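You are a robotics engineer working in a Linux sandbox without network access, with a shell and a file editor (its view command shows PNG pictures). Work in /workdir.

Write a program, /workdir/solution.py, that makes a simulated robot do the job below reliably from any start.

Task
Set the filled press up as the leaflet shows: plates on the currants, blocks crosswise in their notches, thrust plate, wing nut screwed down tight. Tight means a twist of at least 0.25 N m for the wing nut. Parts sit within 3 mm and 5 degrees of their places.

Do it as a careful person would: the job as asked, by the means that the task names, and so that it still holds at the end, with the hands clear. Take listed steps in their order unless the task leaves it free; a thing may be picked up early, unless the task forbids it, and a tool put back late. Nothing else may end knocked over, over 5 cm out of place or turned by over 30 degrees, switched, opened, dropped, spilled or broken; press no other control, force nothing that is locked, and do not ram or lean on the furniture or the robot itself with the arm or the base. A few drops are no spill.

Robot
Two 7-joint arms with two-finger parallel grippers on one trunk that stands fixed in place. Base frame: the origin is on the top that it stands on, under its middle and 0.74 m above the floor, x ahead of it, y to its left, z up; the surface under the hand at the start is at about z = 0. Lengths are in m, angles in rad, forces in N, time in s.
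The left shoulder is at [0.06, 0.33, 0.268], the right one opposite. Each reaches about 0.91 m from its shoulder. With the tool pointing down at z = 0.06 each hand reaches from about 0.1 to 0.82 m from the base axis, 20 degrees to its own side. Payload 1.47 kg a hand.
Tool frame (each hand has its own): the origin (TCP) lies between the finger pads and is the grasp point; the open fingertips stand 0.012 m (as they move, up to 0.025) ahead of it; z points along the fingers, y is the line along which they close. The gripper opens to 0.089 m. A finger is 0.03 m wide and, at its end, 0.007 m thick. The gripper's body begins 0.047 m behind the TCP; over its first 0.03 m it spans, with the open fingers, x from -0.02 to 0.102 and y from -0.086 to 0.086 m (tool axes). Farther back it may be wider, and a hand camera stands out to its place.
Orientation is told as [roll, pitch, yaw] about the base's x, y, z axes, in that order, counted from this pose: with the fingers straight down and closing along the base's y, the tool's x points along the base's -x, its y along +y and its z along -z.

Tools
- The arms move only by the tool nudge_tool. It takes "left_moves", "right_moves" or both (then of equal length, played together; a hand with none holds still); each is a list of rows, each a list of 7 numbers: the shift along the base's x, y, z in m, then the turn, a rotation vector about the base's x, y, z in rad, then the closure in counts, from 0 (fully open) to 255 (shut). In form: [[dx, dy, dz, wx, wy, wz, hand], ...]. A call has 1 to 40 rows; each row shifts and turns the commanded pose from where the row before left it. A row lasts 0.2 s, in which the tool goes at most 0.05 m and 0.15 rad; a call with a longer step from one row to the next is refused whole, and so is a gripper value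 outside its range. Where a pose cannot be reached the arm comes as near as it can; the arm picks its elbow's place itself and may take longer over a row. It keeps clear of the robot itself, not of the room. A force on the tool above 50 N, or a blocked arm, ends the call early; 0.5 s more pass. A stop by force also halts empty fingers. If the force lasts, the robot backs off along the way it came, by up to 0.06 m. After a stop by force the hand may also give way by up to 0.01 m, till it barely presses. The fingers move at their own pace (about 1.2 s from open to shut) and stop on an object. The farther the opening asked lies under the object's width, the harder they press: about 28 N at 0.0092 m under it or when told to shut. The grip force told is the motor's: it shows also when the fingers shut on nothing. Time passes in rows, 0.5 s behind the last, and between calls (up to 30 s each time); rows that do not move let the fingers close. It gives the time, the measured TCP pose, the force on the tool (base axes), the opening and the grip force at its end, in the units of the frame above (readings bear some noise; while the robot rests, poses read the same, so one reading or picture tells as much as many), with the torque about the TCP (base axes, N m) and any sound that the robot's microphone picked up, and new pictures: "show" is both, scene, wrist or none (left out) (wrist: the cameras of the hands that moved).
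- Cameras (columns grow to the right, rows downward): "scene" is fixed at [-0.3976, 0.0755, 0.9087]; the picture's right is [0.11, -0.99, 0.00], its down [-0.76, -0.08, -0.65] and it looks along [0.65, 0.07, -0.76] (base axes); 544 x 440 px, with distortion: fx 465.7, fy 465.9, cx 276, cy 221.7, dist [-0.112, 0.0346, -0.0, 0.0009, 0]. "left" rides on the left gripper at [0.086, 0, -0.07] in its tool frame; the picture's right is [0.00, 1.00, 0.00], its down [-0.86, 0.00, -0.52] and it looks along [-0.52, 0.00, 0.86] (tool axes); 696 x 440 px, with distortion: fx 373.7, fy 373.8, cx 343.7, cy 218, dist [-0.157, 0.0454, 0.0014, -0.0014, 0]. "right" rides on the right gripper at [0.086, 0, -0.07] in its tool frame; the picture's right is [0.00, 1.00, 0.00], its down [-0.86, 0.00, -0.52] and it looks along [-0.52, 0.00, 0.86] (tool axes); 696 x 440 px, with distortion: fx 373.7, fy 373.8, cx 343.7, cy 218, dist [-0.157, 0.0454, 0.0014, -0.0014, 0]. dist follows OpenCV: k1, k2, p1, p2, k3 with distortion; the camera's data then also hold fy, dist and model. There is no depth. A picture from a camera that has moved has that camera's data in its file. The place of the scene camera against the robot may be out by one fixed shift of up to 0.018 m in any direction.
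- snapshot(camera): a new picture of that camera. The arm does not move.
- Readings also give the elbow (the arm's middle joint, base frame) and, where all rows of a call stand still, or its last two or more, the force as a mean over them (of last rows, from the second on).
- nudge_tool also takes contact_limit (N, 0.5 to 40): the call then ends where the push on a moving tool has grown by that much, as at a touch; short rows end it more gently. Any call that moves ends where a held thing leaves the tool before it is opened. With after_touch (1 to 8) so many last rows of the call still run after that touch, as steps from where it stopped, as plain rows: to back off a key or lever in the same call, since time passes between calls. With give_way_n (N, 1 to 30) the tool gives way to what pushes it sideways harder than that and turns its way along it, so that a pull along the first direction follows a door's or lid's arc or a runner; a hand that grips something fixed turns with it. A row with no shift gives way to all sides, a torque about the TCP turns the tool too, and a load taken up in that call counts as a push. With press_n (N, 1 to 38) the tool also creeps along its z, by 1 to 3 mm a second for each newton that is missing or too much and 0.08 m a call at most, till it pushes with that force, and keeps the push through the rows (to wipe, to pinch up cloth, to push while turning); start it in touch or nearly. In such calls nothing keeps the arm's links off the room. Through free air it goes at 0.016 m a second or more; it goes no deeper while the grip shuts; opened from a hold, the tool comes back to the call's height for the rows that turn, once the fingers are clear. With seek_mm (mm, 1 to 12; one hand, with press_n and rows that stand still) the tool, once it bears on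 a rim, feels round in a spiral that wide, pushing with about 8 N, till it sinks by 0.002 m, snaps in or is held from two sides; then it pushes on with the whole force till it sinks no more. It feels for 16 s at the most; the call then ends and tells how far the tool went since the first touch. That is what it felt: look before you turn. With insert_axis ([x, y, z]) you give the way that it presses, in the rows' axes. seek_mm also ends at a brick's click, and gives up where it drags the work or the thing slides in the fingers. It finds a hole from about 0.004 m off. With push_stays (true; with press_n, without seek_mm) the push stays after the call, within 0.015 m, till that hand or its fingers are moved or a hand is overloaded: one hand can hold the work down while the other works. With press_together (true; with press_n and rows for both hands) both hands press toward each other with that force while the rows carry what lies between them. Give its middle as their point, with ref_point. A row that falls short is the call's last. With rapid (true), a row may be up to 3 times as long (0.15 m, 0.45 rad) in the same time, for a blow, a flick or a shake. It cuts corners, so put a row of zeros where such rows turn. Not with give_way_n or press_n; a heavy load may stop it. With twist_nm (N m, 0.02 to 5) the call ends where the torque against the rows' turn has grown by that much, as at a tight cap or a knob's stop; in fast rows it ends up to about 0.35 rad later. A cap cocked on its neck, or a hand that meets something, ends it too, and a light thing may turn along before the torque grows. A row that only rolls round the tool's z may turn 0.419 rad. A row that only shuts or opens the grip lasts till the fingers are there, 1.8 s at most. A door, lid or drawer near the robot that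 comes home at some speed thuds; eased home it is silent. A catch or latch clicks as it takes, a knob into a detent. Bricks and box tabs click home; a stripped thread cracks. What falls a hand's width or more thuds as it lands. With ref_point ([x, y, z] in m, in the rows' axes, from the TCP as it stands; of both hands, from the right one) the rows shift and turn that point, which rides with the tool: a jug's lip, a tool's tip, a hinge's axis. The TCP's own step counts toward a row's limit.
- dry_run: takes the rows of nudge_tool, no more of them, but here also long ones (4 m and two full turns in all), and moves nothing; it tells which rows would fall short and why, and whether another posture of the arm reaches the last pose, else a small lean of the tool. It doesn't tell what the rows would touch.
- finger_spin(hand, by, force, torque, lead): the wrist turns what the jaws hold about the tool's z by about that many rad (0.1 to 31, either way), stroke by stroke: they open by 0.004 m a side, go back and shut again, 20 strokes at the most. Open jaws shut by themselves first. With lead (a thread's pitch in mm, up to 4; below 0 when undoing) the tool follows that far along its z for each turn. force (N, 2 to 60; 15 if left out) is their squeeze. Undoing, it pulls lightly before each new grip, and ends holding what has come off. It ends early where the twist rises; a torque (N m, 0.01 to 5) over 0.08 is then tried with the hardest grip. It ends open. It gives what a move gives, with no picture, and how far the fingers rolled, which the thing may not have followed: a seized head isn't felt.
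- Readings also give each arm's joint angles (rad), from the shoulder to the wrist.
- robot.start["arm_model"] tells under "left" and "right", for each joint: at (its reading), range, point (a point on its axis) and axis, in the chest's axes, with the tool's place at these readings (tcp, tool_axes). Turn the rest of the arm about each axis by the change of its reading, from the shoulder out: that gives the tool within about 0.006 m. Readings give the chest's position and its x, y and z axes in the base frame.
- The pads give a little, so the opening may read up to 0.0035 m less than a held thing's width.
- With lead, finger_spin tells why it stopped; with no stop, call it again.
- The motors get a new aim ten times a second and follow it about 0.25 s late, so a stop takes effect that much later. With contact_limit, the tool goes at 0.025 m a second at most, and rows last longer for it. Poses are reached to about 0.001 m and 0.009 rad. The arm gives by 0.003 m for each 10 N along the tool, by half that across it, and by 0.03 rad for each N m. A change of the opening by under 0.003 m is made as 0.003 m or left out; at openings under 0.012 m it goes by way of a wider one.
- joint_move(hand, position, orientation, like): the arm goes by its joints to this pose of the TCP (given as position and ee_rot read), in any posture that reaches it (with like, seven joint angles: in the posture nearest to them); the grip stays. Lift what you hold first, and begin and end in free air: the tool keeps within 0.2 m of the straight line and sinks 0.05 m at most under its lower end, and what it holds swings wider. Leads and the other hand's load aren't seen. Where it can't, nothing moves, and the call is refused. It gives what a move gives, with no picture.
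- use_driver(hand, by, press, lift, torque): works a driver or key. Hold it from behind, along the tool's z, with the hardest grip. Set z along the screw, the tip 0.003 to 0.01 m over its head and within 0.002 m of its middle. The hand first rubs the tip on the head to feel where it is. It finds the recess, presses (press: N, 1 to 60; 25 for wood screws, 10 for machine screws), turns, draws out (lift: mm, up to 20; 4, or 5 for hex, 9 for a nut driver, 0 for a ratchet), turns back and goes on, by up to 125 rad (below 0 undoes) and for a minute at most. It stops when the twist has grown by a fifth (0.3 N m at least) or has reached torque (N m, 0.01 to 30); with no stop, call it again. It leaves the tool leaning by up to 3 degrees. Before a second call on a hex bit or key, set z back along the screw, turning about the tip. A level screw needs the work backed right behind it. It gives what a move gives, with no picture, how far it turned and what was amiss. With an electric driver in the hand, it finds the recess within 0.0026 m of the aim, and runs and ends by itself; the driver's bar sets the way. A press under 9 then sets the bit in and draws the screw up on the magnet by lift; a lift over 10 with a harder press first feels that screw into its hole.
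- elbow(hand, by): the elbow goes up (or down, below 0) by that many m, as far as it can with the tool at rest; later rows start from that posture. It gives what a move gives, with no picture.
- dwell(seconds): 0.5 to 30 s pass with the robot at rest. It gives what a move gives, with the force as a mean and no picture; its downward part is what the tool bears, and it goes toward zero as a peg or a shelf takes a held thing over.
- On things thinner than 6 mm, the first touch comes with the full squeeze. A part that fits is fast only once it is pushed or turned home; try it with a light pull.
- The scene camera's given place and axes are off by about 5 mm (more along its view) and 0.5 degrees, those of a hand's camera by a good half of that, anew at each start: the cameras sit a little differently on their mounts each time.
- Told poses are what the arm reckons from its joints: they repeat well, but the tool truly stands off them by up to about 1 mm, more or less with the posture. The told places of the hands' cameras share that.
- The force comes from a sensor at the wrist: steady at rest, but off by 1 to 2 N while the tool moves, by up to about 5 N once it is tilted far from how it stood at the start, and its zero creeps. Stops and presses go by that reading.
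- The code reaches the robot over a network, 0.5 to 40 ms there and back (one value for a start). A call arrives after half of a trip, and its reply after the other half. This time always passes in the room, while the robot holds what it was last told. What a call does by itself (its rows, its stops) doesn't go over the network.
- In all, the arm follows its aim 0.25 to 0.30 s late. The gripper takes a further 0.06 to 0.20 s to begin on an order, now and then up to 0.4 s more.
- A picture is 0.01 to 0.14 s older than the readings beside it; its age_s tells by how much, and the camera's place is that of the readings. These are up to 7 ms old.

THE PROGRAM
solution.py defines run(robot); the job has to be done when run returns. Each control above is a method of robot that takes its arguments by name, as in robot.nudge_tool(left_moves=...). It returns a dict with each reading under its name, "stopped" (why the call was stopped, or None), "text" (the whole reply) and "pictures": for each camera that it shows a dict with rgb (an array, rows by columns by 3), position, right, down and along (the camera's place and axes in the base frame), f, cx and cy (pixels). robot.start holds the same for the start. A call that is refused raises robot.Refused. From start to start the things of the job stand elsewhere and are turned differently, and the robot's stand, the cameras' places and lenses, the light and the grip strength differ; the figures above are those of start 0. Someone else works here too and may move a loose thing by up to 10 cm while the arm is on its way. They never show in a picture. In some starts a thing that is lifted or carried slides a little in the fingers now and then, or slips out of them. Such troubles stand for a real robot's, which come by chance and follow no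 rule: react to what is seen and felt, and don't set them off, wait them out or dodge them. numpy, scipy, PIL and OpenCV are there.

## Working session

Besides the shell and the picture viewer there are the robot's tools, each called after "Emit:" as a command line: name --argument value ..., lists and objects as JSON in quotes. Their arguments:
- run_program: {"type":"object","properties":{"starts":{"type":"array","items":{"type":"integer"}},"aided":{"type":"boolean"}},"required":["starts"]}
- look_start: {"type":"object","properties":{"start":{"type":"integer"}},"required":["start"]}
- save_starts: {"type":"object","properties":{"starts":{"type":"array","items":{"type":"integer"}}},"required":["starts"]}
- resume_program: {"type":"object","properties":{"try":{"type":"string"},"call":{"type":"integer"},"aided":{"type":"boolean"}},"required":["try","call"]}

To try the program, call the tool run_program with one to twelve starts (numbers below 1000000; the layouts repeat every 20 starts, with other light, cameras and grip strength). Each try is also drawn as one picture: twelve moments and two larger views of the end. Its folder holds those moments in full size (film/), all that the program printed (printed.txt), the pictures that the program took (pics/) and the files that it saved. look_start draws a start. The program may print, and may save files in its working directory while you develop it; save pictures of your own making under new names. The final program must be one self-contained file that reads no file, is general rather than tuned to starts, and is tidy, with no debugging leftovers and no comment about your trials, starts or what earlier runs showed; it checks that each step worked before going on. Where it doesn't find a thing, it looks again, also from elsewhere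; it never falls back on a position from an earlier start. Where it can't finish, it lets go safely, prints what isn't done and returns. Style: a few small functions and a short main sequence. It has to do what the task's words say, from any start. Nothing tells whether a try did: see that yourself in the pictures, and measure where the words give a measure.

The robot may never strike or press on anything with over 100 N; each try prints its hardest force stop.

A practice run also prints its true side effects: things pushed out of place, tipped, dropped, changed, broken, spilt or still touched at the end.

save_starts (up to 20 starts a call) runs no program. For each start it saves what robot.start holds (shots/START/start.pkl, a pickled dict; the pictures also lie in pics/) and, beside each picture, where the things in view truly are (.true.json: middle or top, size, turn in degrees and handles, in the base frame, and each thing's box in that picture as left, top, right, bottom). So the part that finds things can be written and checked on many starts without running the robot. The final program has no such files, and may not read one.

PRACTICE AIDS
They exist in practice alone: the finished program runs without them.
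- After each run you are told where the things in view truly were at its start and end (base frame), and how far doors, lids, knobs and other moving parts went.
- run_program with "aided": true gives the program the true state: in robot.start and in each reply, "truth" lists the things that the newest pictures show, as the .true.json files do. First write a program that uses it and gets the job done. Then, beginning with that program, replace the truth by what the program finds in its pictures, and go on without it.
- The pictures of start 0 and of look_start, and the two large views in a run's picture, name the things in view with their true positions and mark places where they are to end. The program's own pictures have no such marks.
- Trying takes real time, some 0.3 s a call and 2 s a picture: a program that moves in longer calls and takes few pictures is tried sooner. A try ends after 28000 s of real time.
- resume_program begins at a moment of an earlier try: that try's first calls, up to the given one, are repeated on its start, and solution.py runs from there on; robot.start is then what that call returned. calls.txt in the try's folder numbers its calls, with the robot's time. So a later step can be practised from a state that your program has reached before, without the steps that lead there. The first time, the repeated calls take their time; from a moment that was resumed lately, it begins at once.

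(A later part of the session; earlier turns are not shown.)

Emit:
run_program --starts '[160,162,164,165,167,169,171,173]'

```text
start 160: the program ran to its end; ended at 819 s after 406 calls; force stops 0; side effects: none; picture: runs/027_start160/film.png
truly, at the start (base frame, m): pressing plate middle [0.45, 0.445, 0.016], turned 33.0 degrees; pressing plate middle [0.526, 0.314, 0.016], turned 146.0 degrees; press block middle [0.31, 0.354, 0.012], turned -78.0 degrees; press block middle [0.47, -0.043, 0.012], turned 178.0 degrees; press block middle [0.054, -0.18, 0.012], turned 91.0 degrees; press block middle [0.134, 0.041, 0.012], turned 41.0 degrees; press block middle [0.141, 0.192, 0.012], turned 133.0 degrees; press block middle [0.214, 0.003, 0.012], turned 173.0 degrees; thrust plate middle [0.493, 0.619, 0.009], turned 99.0 degrees; wing nut middle [0.741, 0.46, 0.018], turned 84.0 degrees; juice dish middle [0.346, 0.078, 0.013], turned -135.0 degrees
truly, at the end (base frame, m): pressing plate middle [0.371, 0.195, 0.14], turned -135.0 degrees; pressing plate middle [0.322, 0.244, 0.14], turned 45.0 degrees; press block middle [0.369, 0.241, 0.186], turned 135.0 degrees; press block middle [0.324, 0.197, 0.158], turned 135.0 degrees; press block middle [0.324, 0.242, 0.172], turned -135.0 degrees; press block middle [0.369, 0.196, 0.172], turned 45.0 degrees; press block middle [0.324, 0.196, 0.186], turned 135.0 degrees; press block middle [0.369, 0.242, 0.158], turned -45.0 degrees; thrust plate middle [0.347, 0.22, 0.207], turned 55.0 degrees; wing nut middle [0.346, 0.219, 0.234], turned 9.0 degrees
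153 BRING left press block  [55.5 -178.5 -0.0 | -89.07 0.00 0.00] [153]
192 BRING left press block  [309.8 353.5 0.0 | -77.27 0.00 0.00] [192]
231 BRING left press block  [141.6 191.4 -0.0 | 133.88 0.00 0.00] [231]
403 The press is set up and the wing nut is tight.

start 162: the program ran to its end; ended at 1420 s after 605 calls; force stops 0; side effects: none; picture: runs/027_start162/film.png
truly, at the start (base frame, m): pressing plate middle [0.431, 0.384, 0.016], turned 135.0 degrees; pressing plate middle [0.542, 0.452, 0.016], turned -14.0 degrees; press block middle [0.22, 0.17, 0.012], turned 129.0 degrees; press block middle [0.275, 0.353, 0.012], turned 64.0 degrees; press block middle [0.185, 0.062, 0.012], turned -55.0 degrees; press block middle [0.096, -0.129, 0.012], turned -5.0 degrees; press block middle [0.394, -0.088, 0.012], turned -57.0 degrees; press block middle [0.289, -0.14, 0.012], turned 119.0 degrees; thrust plate middle [0.737, 0.495, 0.009], turned -19.0 degrees; wing nut middle [0.629, 0.553, 0.018], turned -93.0 degrees; juice dish middle [0.417, 0.078, 0.013], turned -135.0 degrees
truly, at the end (base frame, m): pressing plate middle [0.305, 0.523, 0.02], turned -12.0 degrees; pressing plate middle [0.441, 0.191, 0.14], turned -141.0 degrees; press block middle [0.345, 0.111, 0.026], turned 148.0 degrees; press block middle [0.413, 0.245, 0.164], turned -37.0 degrees; press block middle [0.393, 0.201, 0.151], turned -52.0 degrees; press block middle [0.415, 0.403, 0.01], turned -72.0 degrees; press block middle [0.442, 0.238, 0.156], turned -64.0 degrees; press block middle [0.336, 0.361, 0.01], turned -88.0 degrees; thrust plate middle [0.737, 0.495, 0.009], turned -19.0 degrees; wing nut middle [0.629, 0.553, 0.018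], turned -93.0 degrees
57 SLIP pressing plate [57] [433.5 430.9 139.4 | 124.39 -0.44 -5.10]
57 Trying again: the pressing plate slipped out of the fingers.
87 BRING left press block  [442.1 239.7 139.4 | 134.98 16.69 -0.02] [87]
91 Trying again: the press block is no longer where it was.
124 Trying again: the press block is no longer where it was.
173 BRING left press block  [445.8 237.9 141.0 | 134.28 13.82 -1.00] [173]
177 Trying again: the press block is no longer where it was.
201 Trying again: the press block cannot be made out in the fingers.
307 BRING left press block  [395.6 195.6 139.2 | 129.25 16.64 -0.22] [307]
311 Trying again: the press block is no longer where it was.
392 Trying again: the press block is no longer where it was.
410 SLIP press block [410] [276.5 352.1 35.2 | -115.28 0.06 -8.19]
410 Trying again: the press block slipped out of the fingers.
450 BRING left press block tipped [455.1 415.0 10.9 | -150.74 0.04 90.63] [450]
516 Trying again: the press block cannot be made out in the fingers.
602 Not done: the first layer of blocks, the second layer, the third layer, the thrust plate, the wing nut; the st

start 164: the program ran to its end; ended at 1062 s after 494 calls; force stops 0; side effects: none; picture: runs/027_start164/film.png
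truly, at the start (base frame, m): pressing plate middle [0.658, -0.007, 0.016], turned -19.0 degrees; pressing plate middle [0.643, -0.126, 0.016], turned 174.0 degrees; press block middle [0.226, 0.146, 0.012], turned -105.0 degrees; press block middle [0.431, 0.18, 0.012], turned 110.0 degrees; press block middle [0.251, -0.003, 0.012], turned -130.0 degrees; press block middle [0.222, -0.281, 0.012], turned -37.0 degrees; press block middle [0.13, 0.031, 0.012], turned -168.0 degrees; press block middle [0.098, -0.197, 0.012], turned 124.0 degrees; thrust plate middle [0.801, 0.079, 0.009], turned -169.0 degrees; wing nut middle [0.841, -0.153, 0.018], turned -3.0 degrees; juice dish middle [0.35, -0.14, 0.013], turned 180.0 degrees
truly, at the end (base frame, m): pressing plate middle [0.451, -0.074, 0.14], turned -180.0 degrees; pressing plate middle [0.45, -0.006, 0.14], turned 0.0 degrees; press block middle [0.482, -0.04, 0.158], turned -90.0 degrees; press block middle [0.418, -0.04, 0.186], turned 91.0 degrees; press block middle [0.418, -0.04, 0.158], turned -90.0 degrees; press block middle [0.45, -0.072, 0.172], turned 0.0 degrees; press block middle [0.45, -0.008, 0.172], turned 0.0 degrees; press block middle [0.482, -0.04, 0.186], turned 90.0 degrees; thrust plate middle [0.45, -0.04, 0.207], turned 115.0 degrees; wing nut middle [0.45, -0.04, 0.234], turned 162.0 degrees
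78 Trying again: the press block was not between the fingers.
150 BRING left press block  [130.1 31.7 -0.0 | 11.72 0.00 0.00] [150]
188 BRING right press block  [356.5 121.4 0.0 | -65.36 0.00 0.00] [188]
232 BRING left press block  [97.9 -196.6 0.0 | 124.43 0.00 0.00] [232]
272 BRING left thrust plate  [802.1 77.5 -0.0 | 0.76 0.00 0.00] [272]
302 SLIP thrust plate [302] [577.0 133.9 294.0 | 60.56 -0.34 0.15]
302 Trying again: the thrust plate slipped out of the fingers.
321 SLIP thrust plate [321] [582.2 108.6 223.6 | 102.11 -0.29 -0.30]
321 Trying again: the thrust plate slipped out of the fingers.
353 BRING right wing nut  [839.7 -153.7 -0.0 | -2.64 0.00 0.00] [353]
491 The press is set up and the wing nut is tight.

start 165: the program ran to its end; ended at 741 s after 374 calls; force stops 0; side effects: none; picture: runs/027_start165/film.png
truly, at the start (base frame, m): pressing plate middle [0.386, 0.389, 0.016], turned -25.0 degrees; pressing plate middle [0.664, 0.33, 0.016], turned -128.0 degrees; press block middle [0.359, -0.137, 0.012], turned 68.0 degrees; press block middle [0.31, 0.037, 0.012], turned 176.0 degrees; press block middle [0.537, 0.077, 0.012], turned -120.0 degrees; press block middle [0.215, 0.315, 0.012], turned 69.0 degrees; press block middle [0.114, -0.175, 0.012], turned 58.0 degrees; press block middle [0.134, 0.14, 0.012], turned 31.0 degrees; thrust plate middle [0.44, 0.519, 0.009], turned -140.0 degrees; wing nut middle [0.649, 0.584, 0.018], turned -147.0 degrees; juice dish middle [0.417, 0.078, 0.013], turned -135.0 degrees
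truly, at the end (base frame, m): pressing plate middle [0.393, 0.245, 0.14], turned 44.0 degrees; pressing plate middle [0.441, 0.195, 0.14], turned -135.0 degrees; press block middle [0.44, 0.242, 0.158], turned 134.0 degrees; press block middle [0.394, 0.197, 0.158], turned 134.0 degrees; press block middle [0.439, 0.196, 0.172], turned -137.0 degrees; press block middle [0.393, 0.198, 0.186], turned -47.0 degrees; press block middle [0.441, 0.241, 0.186], turned -47.0 degrees; press block middle [0.395, 0.243, 0.172], turned -137.0 degrees; thrust plate middle [0.418, 0.22, 0.206], turned 174.0 degrees; wing nut middle [0.417, 0.219, 0.233], turned 176.0 degrees
155 BRING left press block  [115.1 -175.0 0.0 | 58.16 0.00 0.00] [155]
194 BRING left press block  [214.3 315.9 -0.0 | 68.57 0.00 0.00] [194]
371 The press is set up and the wing nut is tight.

start 167: the program ran to its end; ended at 885 s after 431 calls; force stops 0; side effects: none; picture: runs/027_start167/film.png
truly, at the start (base frame, m): pressing plate middle [0.569, 0.146, 0.016], turned 21.0 degrees; pressing plate middle [0.666, -0.063, 0.016], turned -45.0 degrees; press block middle [0.295, 0.227, 0.012], turned -102.0 degrees; press block middle [0.234, -0.122, 0.012], turned 79.0 degrees; press block middle [0.25, -0.02, 0.012], turned -179.0 degrees; press block middle [0.196, -0.32, 0.012], turned -113.0 degrees; press block middle [0.321, 0.086, 0.012], turned 169.0 degrees; press block middle [0.081, -0.106, 0.012], turned -70.0 degrees; thrust plate middle [0.868, 0.075, 0.009], turned -142.0 degrees; wing nut middle [0.894, -0.099, 0.018], turned -178.0 degrees; juice dish middle [0.35, -0.14, 0.013], turned 180.0 degrees
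truly, at the end (base frame, m): pressing plate middle [0.451, -0.005, 0.14], turned 0.0 degrees; pressing plate middle [0.451, -0.075, 0.14], turned -180.0 degrees; press block middle [0.45, -0.072, 0.172], turned 179.0 degrees; press block middle [0.419, -0.04, 0.158], turned 89.0 degrees; press block middle [0.483, -0.041, 0.158], turned 89.0 degrees; press block middle [0.483, -0.04, 0.186], turned -92.0 degrees; press block middle [0.452, -0.008, 0.172], turned 179.0 degrees; press block middle [0.418, -0.039, 0.186], turned -92.0 degrees; thrust plate middle [0.45, -0.039, 0.206], turned 152.0 degrees; wing nut middle [0.45, -0.04, 0.233], turned 148.0 degrees
121 Trying again: the press block was not between the fingers.
173 BRING left press block  [79.9 -104.6 0.0 | 108.72 0.00 0.00] [173]
211 BRING left press block  [194.6 -320.1 0.0 | 67.11 0.00 0.00] [211]
250 BRING left thrust plate  [870.9 73.1 -0.0 | 0.97 0.00 0.00] [250]
294 BRING right wing nut  [893.4 -100.8 -0.0 | -177.81 0.00 0.00] [294]
428 The press is set up and the wing nut is tight.

start 169: the program ran to its end; ended at 722 s after 355 calls; force stops 0; side effects: none; picture: runs/027_start169/film.png
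truly, at the start (base frame, m): pressing plate middle [0.386, 0.45, 0.016], turned -57.0 degrees; pressing plate middle [0.567, 0.299, 0.016], turned -30.0 degrees; press block middle [0.442, -0.064, 0.012], turned -130.0 degrees; press block middle [0.362, -0.02, 0.012], turned -15.0 degrees; press block middle [0.33, -0.2, 0.012], turned -46.0 degrees; press block middle [0.128, 0.126, 0.012], turned -156.0 degrees; press block middle [0.108, -0.084, 0.012], turned 13.0 degrees; press block middle [0.312, -0.099, 0.012], turned -36.0 degrees; thrust plate middle [0.574, 0.543, 0.009], turned -175.0 degrees; wing nut middle [0.785, 0.483, 0.018], turned 27.0 degrees; juice dish middle [0.417, 0.078, 0.013], turned -135.0 degrees
truly, at the end (base frame, m): pressing plate middle [0.442, 0.194, 0.14], turned -135.0 degrees; pressing plate middle [0.393, 0.243, 0.14], turned 45.0 degrees; press block middle [0.44, 0.195, 0.172], turned -135.0 degrees; press block middle [0.44, 0.241, 0.158], turned -46.0 degrees; press block middle [0.395, 0.241, 0.172], turned 44.0 degrees; press block middle [0.441, 0.241, 0.186], turned -46.0 degrees; press block middle [0.394, 0.196, 0.186], turned 134.0 degrees; press block middle [0.395, 0.197, 0.158], turned -45.0 degrees; thrust plate middle [0.418, 0.219, 0.207], turned 140.0 degrees; wing nut middle [0.417, 0.219, 0.234], turned 1.0 degrees
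227 BRING left wing nut  [784.2 483.2 -0.0 | 27.81 0.00 0.00] [227]
352 The press is set up and the wing nut is tight.

start 171: the program ran to its end; ended at 750 s after 363 calls; force stops 0; side effects: none; picture: runs/027_start171/film.png
truly, at the start (base frame, m): pressing plate middle [0.328, 0.341, 0.016], turned -99.0 degrees; pressing plate middle [0.565, 0.29, 0.016], turned -114.0 degrees; press block middle [0.197, 0.073, 0.012], turned 38.0 degrees; press block middle [0.182, -0.016, 0.012], turned -140.0 degrees; press block middle [0.296, -0.087, 0.012], turned -87.0 degrees; press block middle [0.317, -0.216, 0.012], turned -41.0 degrees; press block middle [0.17, 0.157, 0.012], turned -123.0 degrees; press block middle [0.108, -0.144, 0.012], turned -40.0 degrees; thrust plate middle [0.554, 0.479, 0.009], turned -138.0 degrees; wing nut middle [0.679, 0.385, 0.018], turned -116.0 degrees; juice dish middle [0.346, 0.007, 0.013], turned -135.0 degrees
truly, at the end (base frame, m): pressing plate middle [0.322, 0.173, 0.14], turned 45.0 degrees; pressing plate middle [0.371, 0.124, 0.14], turned -135.0 degrees; press block middle [0.369, 0.171, 0.186], turned 135.0 degrees; press block middle [0.324, 0.126, 0.158], turned -45.0 degrees; press block middle [0.369, 0.125, 0.172], turned 45.0 degrees; press block middle [0.369, 0.171, 0.158], turned -45.0 degrees; press block middle [0.324, 0.126, 0.186], turned 136.0 degrees; press block middle [0.324, 0.171, 0.172], turned 45.0 degrees; thrust plate middle [0.346, 0.148, 0.207], turned -178.0 degrees; wing nut middle [0.346, 0.149, 0.234], turned -3.0 degrees
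174 BRING left press block  [196.8 73.4 -0.0 | 38.55 0.00 0.00] [174]
223 SLIP thrust plate [223] [568.3 397.9 163.9 | 167.70 6.17 -1.93]
223 Trying again: the thrust plate slipped out of the fingers.
360 The press is set up and the wing nut is tight.

start 173: the program ran to its end; ended at 843 s after 383 calls; force stops 0; side effects: none; picture: runs/027_start173/film.png
truly, at the start (base frame, m): pressing plate middle [0.466, 0.467, 0.016], turned -168.0 degrees; pressing plate middle [0.558, 0.353, 0.016], turned -122.0 degrees; press block middle [0.335, 0.387, 0.012], turned -160.0 degrees; press block middle [0.22, 0.079, 0.012], turned 59.0 degrees; press block middle [0.211, -0.072, 0.012], turned 60.0 degrees; press block middle [0.216, 0.244, 0.012], turned -175.0 degrees; press block middle [0.376, -0.202, 0.012], turned -60.0 degrees; press block middle [0.334, -0.008, 0.012], turned -129.0 degrees; thrust plate middle [0.669, 0.472, 0.009], turned -48.0 degrees; wing nut middle [0.755, 0.403, 0.018], turned -167.0 degrees; juice dish middle [0.417, 0.078, 0.013], turned -135.0 degrees
truly, at the end (base frame, m): pressing plate middle [0.393, 0.244, 0.14], turned 45.0 degrees; pressing plate middle [0.442, 0.195, 0.14], turned -135.0 degrees; press block middle [0.394, 0.197, 0.186], turned 134.0 degrees; press block middle [0.44, 0.196, 0.172], turned 44.0 degrees; press block middle [0.395, 0.197, 0.158], turned 134.0 degrees; press block middle [0.441, 0.241, 0.186], turned -46.0 degrees; press block middle [0.395, 0.242, 0.172], turned 44.0 degrees; press block middle [0.44, 0.242, 0.158], turned -46.0 degrees; thrust plate middle [0.418, 0.22, 0.206], turned -93.0 degrees; wing nut middle [0.417, 0.219, 0.233], turned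 177.0 degrees
98 SLIP press block [98] [210.3 -72.6 35.1 | 60.10 -0.23 0.11]
98 Trying again: the press block slipped out of the fingers.
200 SLIP press block [200] [215.2 242.4 35.3 | 4.58 0.00 8.37]
200 Trying again: the press block slipped out of the fingers.
265 SLIP wing nut [265] [755.9 402.7 35.4 | -167.02 0.23 0.11]
265 Trying again: the wing nut slipped out of the fingers.
380 The press is set up and the wing nut is tight.
```

```bash
cd /workdir; cat src/c_vision.py src/d_arm.py
```

```text
# ---------------------------------------------------------------- seeing

ROUND_BALL = np.vstack([arc(np.cos(rise), np.sin(rise), count=11) for rise in np.linspace(-1.3, 1.3, 6)])


def colour_channels(rgb, free):
    """How much each pixel looks like each material, and pictures in which each material's top is bright.

    Colours are taken relative to the picture's greys, which are mostly the table.
    """
    smooth = cv2.GaussianBlur(rgb.astype(np.float32), (0, 0), 0.8) + 4
    r, g, b = cv2.split(smooth)
    total = r + g + b
    grey = smooth[(abs(r - b) < 0.1 * total) & (abs(r - g) < 0.06 * total) & (total > 170) & (total < 690) & free]
    grey = grey[np.argsort(grey.sum(1))[len(grey) // 7:len(grey) // 2]]
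    r, g, b = cv2.split(smooth / np.float32(np.median(grey, axis=0) if len(grey) > 700 else 125))
    total = r + g + b
    paper = np.clip(np.log(total / 3), -0.1, 0.3) / 0.3
    return {'wood': np.clip(((r - b) / total - 0.07) / 0.05, 0, 1) * (g - b > 0.25 * (r - b)),
            'red': np.clip(((r - g) / total - 0.14) / 0.06, 0, 1),
            'dark': np.clip(np.log(3 / total) / 0.5, 0, 1) * (r - b < 0.06 * total),
            'paper': paper, 'paper edge': 0.15 * paper,
            'wood edge': 0.3 * r + 0.7 * g - 0.7 * b, 'red edge': r - 0.8 * g, 'dark edge': -g}


def camera_of(picture):
    camera = pose(*picture['position'])
    camera[:3, :3] = Rotation.from_matrix(np.c_[picture['right'], picture['down'], picture['along']]).as_matrix()
    return camera


class View:
    """One picture, with its camera's pose and with what the robot hides in it (solids and balls)."""

    def __init__(self, picture, camera, blind=(), balls=()):
        self.picture, self.camera, self.blind, self.channels = picture, camera, list(blind), {}
        self.free = np.zeros(picture['rgb'].shape[:2], np.uint8)
        self.free[5:-5, 5:-5] = 1
        for *middle, radius in balls:
            pixels = self.project(middle + (radius + 0.01) * ROUND_BALL)
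            if (pixels > -1e3).all(1).any():
                cv2.fillConvexPoly(self.free, cv2.convexHull(pixels[pixels[:, 0] > -1e3].astype(np.int32)), 0)

    def channel(self, name):
        if not self.channels:
            self.channels = colour_channels(self.picture['rgb'], self.free > 0)
        return self.channels[name]

    def project(self, points, camera=None):
        """Pixels of points in the base frame; far outside the picture for what it cannot show."""
        local = carry(inv(self.camera if camera is None else camera), points)
        depth = np.maximum(local[..., 2], 1e-3)
        x, y = np.clip(local[..., 0] / depth, -3, 3), np.clip(local[..., 1] / depth, -3, 3)
        picture, r2 = self.picture, x * x + y * y
        k1, k2, p1, p2 = picture['dist'][:4]
        gain = 1 + k1 * r2 + k2 * r2 * r2
        u = x * gain + 2 * p1 * x * y + p2 * (r2 + 2 * x * x)
        v = y * gain + 2 * p2 * x * y + p1 * (r2 + 2 * y * y)
        pixels = np.stack([picture['f'] * u + picture['cx'], picture['fy'] * v + picture['cy']], axis=-1)
        return np.where((local[..., 2:] > 0.02) & (r2[..., None] < 2.2), pixels, -1e3)

    def pixels(self, points):
        return np.clip(self.project(points) + 0.5, 0, np.array(self.free.shape[::-1]) - 1).astype(int).T

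    def shows(self, points, solids=()):
        column, row = self.pixels(points)
        inside = self.free[row, column] > 0
        inside[inside] = ~hidden(self.camera[:3, 3], points[inside], self.blind + list(solids))
        return inside


def lookup(image, pixels):
    return cv2.remap(image, pixels.astype(np.float32), None, cv2.INTER_CUBIC,
                     borderMode=cv2.BORDER_REPLICATE)


def nearest_edges(image, pairs, reach):
    """For projected edge points: the outward normal, the way along it to the best edge, and its strength."""
    ahead = pairs[:, 1] - pairs[:, 0]
    normal = np.c_[-ahead[:, 1], ahead[:, 0]] / (norm(ahead, axis=1, keepdims=True) + 1e-12)
    ways = np.arange(-reach - 1, reach + 1.01, 0.5)
    profile = lookup(image, pairs[:, :1] + ways[:, None] * normal[:, None])
    fall, ways = profile[:, :-2] - profile[:, 2:], ways[1:-1]
    fall = np.maximum(fall, -0.5 * fall)        # a shadow may swap an edge's bright and dark sides
    before, peak, after = fall[:, :-2], fall[:, 1:-1], fall[:, 2:]
    peak = np.where((peak >= before) & (peak > after), np.maximum(peak, 0), 0)
    best = np.arange(len(peak)), (np.sqrt(peak) * (1.3 - (ways[1:-1] / reach) ** 2)).argmax(1)
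    bend = np.maximum(2 * peak[best] - before[best] - after[best], 1e-6)
    way = ways[1:-1][best[1]] + np.clip(0.25 * (after[best] - before[best]) / bend, -0.25, 0.25)
    return normal, way, peak[best]


def align(projected, images, spread, reaches):
    """The parameters at which projected(parameters) lies on the images' edges, and the share that does.

    spread tells how far from zero each parameter is likely to be; reaches are the search widths in pixels.
    """
    values, spread = np.zeros(len(spread)), np.asarray(spread, float)
    for reach in reaches:
        pairs = projected(values)
        found = [nearest_edges(image, part, reach) for image, part in zip(images, pairs)]
        normal, way, strength = (np.concatenate(column) for column in zip(*found))
        here = np.vstack(pairs)[:, 0]
        slopes = np.transpose([((np.vstack(projected(values + nudge))[:, 0] - here) * normal).sum(1) / 1e-5
                               for nudge in 1e-5 * np.eye(len(values))]) * spread
        change = np.zeros(len(values))
        for softness in np.array([0.6, 0.4, 0.25, 0.25]) * reach:
            weight = np.clip(strength / 0.03, 0, 1) ** 2 / (1 + ((way - slopes @ change) / softness) ** 2) ** 2
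            change = np.linalg.solve((slopes.T * weight) @ slopes + np.eye(len(values)),
                                     (slopes.T * weight) @ way - values / spread)
        values = values + change * spread
    return values, np.mean((abs(way - slopes @ change) < 0.9) & (strength > 0.012))


def top_view(views, channel, points, solids):
    """The channel's mean over the views at a grid of points; a middling value where none shows them."""
    total, count = np.full(points.shape[:2], 0.004), np.full(points.shape[:2], 0.01)
    for view in views:
        shown = view.shows(points.reshape(-1, 3), solids).reshape(count.shape)
        total, count = total + shown * lookup(view.channel(channel), view.project(points)), count + shown
    return (total / count).astype(np.float32)


def resemblance(views, pattern, place, solids):
    return sum(weight * top_view(views, channel, carry(place, points)[None], solids).mean() for channel, points, weight in pattern)


def search(views, pattern, middle, span, cell, yaws, solids=(), most=1):
    """The places within span of the middle that best match a pattern of (channel, level points, weight).

    Gives up to `most` pairs of score and pose, the best first.
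    """
    steps = np.arange(-round(span / cell), round(span / cell) + 1) * cell
    x, y = np.meshgrid(middle[0] + steps, middle[1] + steps)
    reach = int(max(norm(points[:, :2], axis=1).max() for _, points, _ in pattern) / cell) + 2
    scores = np.zeros((len(yaws),) + x.shape, np.float32)
    for layer in {(channel, points[0, 2]) for channel, points, _ in pattern}:
        image = top_view(views, layer[0], np.dstack([x, y, np.full(x.shape, layer[1])]), solids)
        for score, yaw in zip(scores, yaws):
            kernel = np.zeros((2 * reach + 1, 2 * reach + 1), np.float32)
            for channel, points, weight in pattern:
                if (channel, points[0, 2]) == layer:
                    cells = np.rint(carry(pose(yaw=yaw), points) / cell).astype(int) + reach
                    np.add.at(kernel, (cells[:, 1], cells[:, 0]), weight / len(points))
            score += cv2.filter2D(image - 0.4, -1, kernel, borderType=cv2.BORDER_CONSTANT) + 0.4 * kernel.sum()
    best, found = scores.max(0), []
    for _ in range(most):
        at = np.unravel_index(best.argmax(), best.shape)
        found.append((best[at], pose(x[at], y[at], 0, yaws[scores[:, at[0], at[1]].argmax()])))
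        best[np.hypot(x - x[at], y - y[at]) < 0.028] = -1
    return found


def seen_edges(view, kind, place, solids):
    """The edges of those faces of a part that look at the camera; none if most of them are hidden."""
    rays = carry(inv(place), view.camera[:3, 3]) - kind.edges[:, 0]
    facing = kind.edges[((kind.edges[:, 2] - kind.edges[:, 0]) * rays).sum(1) > 0.5e-4 * norm(rays, axis=1)]
    shown = facing[view.shows(carry(place, facing[:, 0]), list(solids) + placed(place, kind.solids))]
    return shown[:, :2] if len(shown) > max(25, 0.25 * len(facing)) else []


def refine(views, kind, start, spread, solids, reaches):
    shown = [(view, pairs) for view in views for pairs in [seen_edges(view, kind, start, solids)] if len(pairs)]
    if not shown:
        return start, 0.0
    values, share = align(lambda values: [view.project(carry(start @ pose(*values), pairs)) for view, pairs in shown],
                          [view.channel(kind.colour + ' edge') for view, _ in shown], spread, reaches)
    return start @ pose(*values), share


# How uncertain a part's pose is (x, y, z, yaw, pitch, roll), and hops that get a fit off a neighbouring edge.
SHIFTS = [pose(sign * x) for x in (0.002, 0.005, 0.009) for sign in (1, -1)]
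SLIDES = SHIFTS + [pose(z=z) for z in (-0.005, -0.002, 0.002)] + [pose(pitch=a) for a in (-0.1, -0.04, 0.04, 0.1)]
SWAYS = [hop for sign in (1, -1) for hop in (pose(y=sign * 0.004), pose(yaw=sign * 0.12))]
TILTS = [hop for angle in (0.27, -0.27) for hop in (pose(roll=angle), pose(yaw=angle))]
ON_TABLE = (0.01, 0.01, 1e-6, 0.2), SHIFTS + SWAYS
IN_HAND = (0.003, 0.001, 0.002, 0.01, 0.03, 0.003), SLIDES
ANYHOW = (0.004, 0.004, 0.004, 0.06, 0.06, 0.06), SLIDES + SWAYS + TILTS


def fit(views, kind, start, freedom, solids=()):
    """The pose near start at which a part's edges lie on those in the views, and the share of them that do."""
    spread, hops = freedom
    place, share = refine(views, kind, start, spread, solids, (7, 4, 2.5, 2))
    while 0.1 < share < 0.8:
        better = max((refine(views, kind, place @ hop, spread, solids, (5, 3, 2)) for hop in hops), key=lambda f: f[1])
        if better[1] < share + 0.04:
            break
        place, share = better
    return place, share


def spot(views, kind, middle, span, solids):
    """Where parts of one kind seem to stand upright on the table, as (match of the colour, share of the edges, part)."""
    found, centre = [], pose(*kind.pattern[0][1].mean(0)[:2])
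    for match, guess in search(views, kind.pattern, middle, span, span / 130, [0] if kind.round else all_round(60), solids, 10):
        if match > 0.5:
            starts = [guess] + [guess @ centre @ HALF_TURN @ inv(centre)] * (kind is PLATE)
            place, share = max((fit(views, kind, start, ON_TABLE, solids) for start in starts), key=lambda fitted: fitted[1])
            found.append((match, share, Part(kind, place)))
    return [seen for seen in found if seen[1] > 0.6]


# A part that has fallen may lie anywhere and anyhow. It is looked for in a grid of voxels, with edges in these directions.
VOXEL, GRID = 0.004, (181, 181, 105)
DIRECTIONS = np.vstack([arc(1, 0, 0, np.pi, 9)[:-1], arc(0.87, 0.5, count=13)[:-1], arc(0.45, 0.89, count=7)[:-1]])


def colour_clues(view, colour, points):
    column, row = view.pixels(points)
    return view.channel(colour)[row, column]


def edge_clues(view, colour, points):
    """For each direction and point, how near the picture has an edge that would run so."""
    across, down = (cv2.Sobel(1000 * view.channel(colour + ' edge'), -1, *order) for order in ((1, 0), (0, 1)))
    plain, slope = cv2.Canny(np.int16(across), np.int16(down), 40, 80, L2gradient=True) == 0, np.arctan2(across, -down)
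    ways = np.array([cv2.distanceTransform(np.uint8(plain | (abs(np.cos(slope - angle)) < 0.93)), cv2.DIST_L2, 3)
                     for angle in all_round(8, 2)])
    (column, row), here = view.pixels(points), view.project(points)
    slopes = np.array([np.arctan2(*(view.project(points + 0.001 * way) - here).T[::-1]) for way in DIRECTIONS])
    return np.maximum(1 - ways[np.rint(slopes * 8 / np.pi).astype(int) % 8, row, column] / 6, 0)


def agreement(views, clues, colour, points, solids):
    shown = [view.shows(points, solids) for view in views]
    return sum(clues(view, colour, points) * there for view, there in zip(views, shown)) / (sum(shown) + 0.3)


def unknown_matter(views, colour, where, solids):
    """The voxels outside the solids that have the colour in all views, and a volume of their edges in each direction."""
    layers = np.arange(np.prod(GRID), dtype=np.int32).reshape(GRID)[20:-20, 20:-20, 20:-20].reshape(GRID[0] - 40, -1)
    matter, volume = np.zeros(np.prod(GRID), bool), np.zeros((len(DIRECTIONS), np.prod(GRID)), np.uint8)
    for layer in layers:
        layer = layer[sum(colour_clues(view, colour, where(layer)) for view in views) > 1.2]
        layer = layer[abs(distance(where(layer), solids + [TABLE]) - 0.035) < 0.036]
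        matter[layer] = agreement(views, colour_clues, colour, where(layer), solids) > 0.6
    near = np.flatnonzero(binary_dilation(matter.reshape(GRID)))
    apart = distance(where(near), solids + [TABLE]) > 0.002
    volume[:, near] = agreement(views, edge_clues, colour, where(near), solids) ** 2 * np.where(apart, 100, 30)
    return near[apart & matter[near]], volume


def hunt(views, kind, middle, solids):
    """Parts of one kind near the middle in any attitude, as spot() gives them."""
    def where(voxels):
        return [*middle[:2], 0] + VOXEL * (np.transpose(np.unravel_index(voxels, GRID)) - [GRID[0] // 2, GRID[1] // 2, 20])

    matter, volume = unknown_matter(views, kind.colour, where, solids)
    random, centre, guesses = np.random.default_rng(0), kind.points.mean(0), []
    for rest, spread in list(itertools.product(kind.rests, (0.01, 0.15, 0.4))) * (1200 // len(kind.rests)) * (len(matter) > 0):
        attitude = (pose(0, 0, 0, random.uniform(0, 2 * np.pi), *random.normal(0, spread, 2)) @ rest)[:3, :3]
        lines = (random.permutation(kind.edges) - centre) @ attitude.T
        lines = lines[np.argsort(lines[:, 2, 2] - lines[:, 0, 2] < 0.4e-4, kind='stable')[:64]]
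        cells = np.rint(lines[:, 0] / VOXEL).astype(int) @ [GRID[1] * GRID[2], GRID[2], 1]
        cells += abs((lines[:, 1] - lines[:, 0]) @ DIRECTIONS.T).argmax(1) * volume.shape[1]
        likely = matter[np.argsort(volume.ravel()[cells[:12, None] + matter].sum(0, dtype=np.int16), kind='stable')[-600:]]
        scores = volume.ravel()[cells[:, None] + likely].sum(0)
        guesses.append((scores.max(), where(likely[scores.argmax()]), attitude))
    spots, fits = [], []
    for _, at, attitude in sorted(guesses, key=lambda guess: guess[0], reverse=True):
        if len(spots) < 24 and sum(norm(at - other) < 0.015 for other in spots) < 6:
            spots.append(at)
            start = np.block([[attitude, (at - attitude @ centre)[:, None]], [np.eye(4)[3]]])
            fits.append(refine(views, kind, start, 2 * np.array(ANYHOW[0]), solids, (9, 6, 4, 2.5, 2)))

    def judged(place, share):
        gaps = distance(carry(place, kind.edges[:, 0]), solids + [TABLE])       # a part neither floats nor sinks in
        witnesses = sum(len(seen_edges(view, kind, place, solids)) > 0 for view in views)
        return place, (share - 10 * max(abs(gaps.min()) - 0.005, 0)) * np.mean(gaps > -0.004) * (witnesses > 1)

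    fits = sorted(itertools.starmap(judged, fits), key=lambda fitted: -fitted[1])
    fits = [judged(*fit(views, kind, place, ANYHOW, solids)) for place, _ in fits[:5]]
    print('  hunted', len(matter), [('%.2f' % share, mm(place)) for place, share in fits][:3])  # DEBUG
    return [(1, share, Part(kind, place)) for place, share in fits if share > 0.6]


# ---------------------------------------------------------------- the arms

# Balls that cover an arm that stands straight up: joints before the ball, place from the shoulder, radius.
ARM_BALLS = np.array([
    [0, 0, 0, -0.24, 0.065], [0, 0, 0, -0.18, 0.06], [0, 0, 0, -0.12, 0.06], [1, 0, 0, -0.06, 0.06],
    [1, 0, 0, 0, 0.07], [2, 0, 0.075, 0, 0.065], [2, 0, 0.07, 0.06, 0.06], [2, 0, 0.02, 0.12, 0.06],
    [2, 0, 0, 0.18, 0.055], [3, 0.02, 0, 0.24, 0.055], [3, 0.053, 0, 0.293, 0.06], [4, 0.053, -0.07, 0.293, 0.065],
    [4, 0.01, -0.07, 0.34, 0.06], [4, -0.015, -0.03, 0.39, 0.055], [4, -0.025, 0, 0.44, 0.05],
    [5, -0.025, 0, 0.49, 0.05], [5, -0.025, -0.02, 0.54, 0.05], [5, -0.025, -0.05, 0.59, 0.045],
    [5, -0.025, -0.06, 0.635, 0.048], [6, -0.025, 0, 0.635, 0.05], [6, -0.1, 0, 0.63, 0.055],
    [6, -0.1, 0, 0.68, 0.05], [7, -0.1, 0, 0.73, 0.048]])


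def hand_balls(opening):
    """Balls that cover the gripper and its camera, in the tool frame."""
    half, tip = opening / 2, fingertip(opening)
    side = [[x, half + 0.004, z, 0.008] for x in (-0.008, 0.008) for z in (tip - 0.007, tip - 0.02)]
    side += [[0, half + 0.012, -0.018, 0.016], [0, 0.035 + 0.6 * half, -0.05, 0.024], [0, 0.02, -0.1, 0.04]]
    middle = [[0, 0, -0.066, 0.028], [-0.04, 0, -0.095, 0.026], [0.05, 0, -0.09, 0.026], [0.088, 0, -0.08, 0.03]]
    return np.vstack([side, np.array(side) * [1, -1, 1, 1], middle])


def finger_solids(opening):
    """What the fingers hide from the hand's camera, in the tool frame."""
    half, tip = opening / 2, fingertip(opening) + 0.001
    finger = [box(-0.0165, 0.0165, half, half + 0.014, tip - 0.055, tip),
              solid(rectangle(-0.019, 0.019, half + 0.006, half + 0.022, tip - 0.036),
                    rectangle(-0.019, 0.019, 0.01, 0.048 + 0.8 * half, -0.05))]
    return finger + placed(HALF_TURN, finger)


class Linkage:
    """The kinematics of one arm. Its methods take many postures at once."""

    def __init__(self, start, hand):
        model, chest = start['arm_model'][hand], np.array(start['chest position'])
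        self.range = np.array(model['range']) + [0.12, -0.12]
        self.range[3] = 0.03, self.range[3, 1] + 0.07
        self.points, self.axes = model['point'] + chest, model['axis'] / norm(model['axis'], axis=1, keepdims=True)
        tool = np.eye(4)
        tool[:3, :3] = Rotation.from_matrix(np.transpose(model['tool_axes'])).as_matrix()
        tool[:3, 3] = model['tcp'] + chest
        upright = self.links(-np.array([model['at']]))[0]
        self.points = np.array([carry(link, point) for link, point in zip(upright, self.points)])
        self.axes = np.array([link[:3, :3] @ axis for link, axis in zip(upright, self.axes)])
        self.tool, self.shoulder, self.sense = upright[7] @ tool, self.points[1], np.sign(self.axes[0, 2])

    def links(self, postures):
        turns = np.tile(np.eye(4), (len(postures), 8, 1, 1))
        spins = Rotation.from_rotvec((postures[..., None] * self.axes).reshape(-1, 3)).as_matrix().reshape(-1, 7, 3, 3)
        turns[:, 1:, :3, :3] = spins
        turns[:, 1:, :3, 3] = self.points - np.einsum('njab,jb->nja', spins, self.points)
        for joint in range(2, 8):
            turns[:, joint] = turns[:, joint - 1] @ turns[:, joint]
        return turns

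    def tools(self, postures):
        return self.links(postures)[:, 7] @ self.tool

    def balls(self, postures, on_tool):
        """The middles and the radii of the balls of the arm and of those that ride on its tool."""
        links = self.links(postures)
        middles = np.c_[ARM_BALLS[:, 1:4] * [1, self.sense, 1] + self.shoulder, np.ones(len(ARM_BALLS))]
        arm = np.einsum('nbij,bj->nbi', links[:, ARM_BALLS[:, 0].astype(int), :3], middles)
        tool = np.einsum('nij,bj->nbi', (links[:, 7] @ self.tool)[:, :3], np.c_[on_tool[:, :3], np.ones(len(on_tool))])
        return np.concatenate([arm, tool], axis=1), np.r_[ARM_BALLS[:, 4], on_tool[:, 3]]

    def solve(self, goals, postures):
        """Postures for the tool poses, from those given and with the same third joint, and which get there."""
        goals, postures = np.asarray(goals), np.array(postures, float)
        for _ in range(40):
            links = self.links(postures)
            tools = links[:, 7] @ self.tool
            turn = Rotation.from_matrix(goals[:, :3, :3] @ tools[:, :3, :3].swapaxes(1, 2)).as_rotvec()
            error = np.c_[goals[:, :3, 3] - tools[:, :3, 3], 0.3 * turn]
            axes = np.einsum('njab,jb->nja', links[:, :7, :3, :3], self.axes) * (np.arange(7) != 2)[:, None]
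            points = np.einsum('njab,jb->nja', links[:, :7, :3, :3], self.points) + links[:, :7, :3, 3]
            slopes = np.concatenate([np.cross(axes, tools[:, None, :3, 3] - points), 0.3 * axes], axis=2)
            step = (slopes @ np.linalg.solve(slopes.swapaxes(1, 2) @ slopes + 2e-4 * np.eye(6), error[..., None]))[..., 0]
            postures = np.clip(postures + step / np.maximum(1, abs(step).max(1, keepdims=True) / 0.4), *self.range.T)
            if abs(step).max() < 1e-4:
                break
        return postures, norm(error, axis=1) < 5e-4

    def guesses(self, goal):
        """Elbow-up postures to start solve() from: the arm in an upright plane, and leaning to either side."""
        sense, (dx, dy) = self.sense, goal[:2, 3] - self.shoulder[:2]
        bearing = np.arctan2(dy, dx)
        roll = (numbers(goal @ DOWN)[3] - bearing) % (2 * np.pi) - np.pi
        return np.array([[sense * (bearing - 0.7 * lean), 0.3, sense * lean, 1.9, 0, 1, -sense * roll]
                         for lean in (0, 0.6, -0.6)])
```

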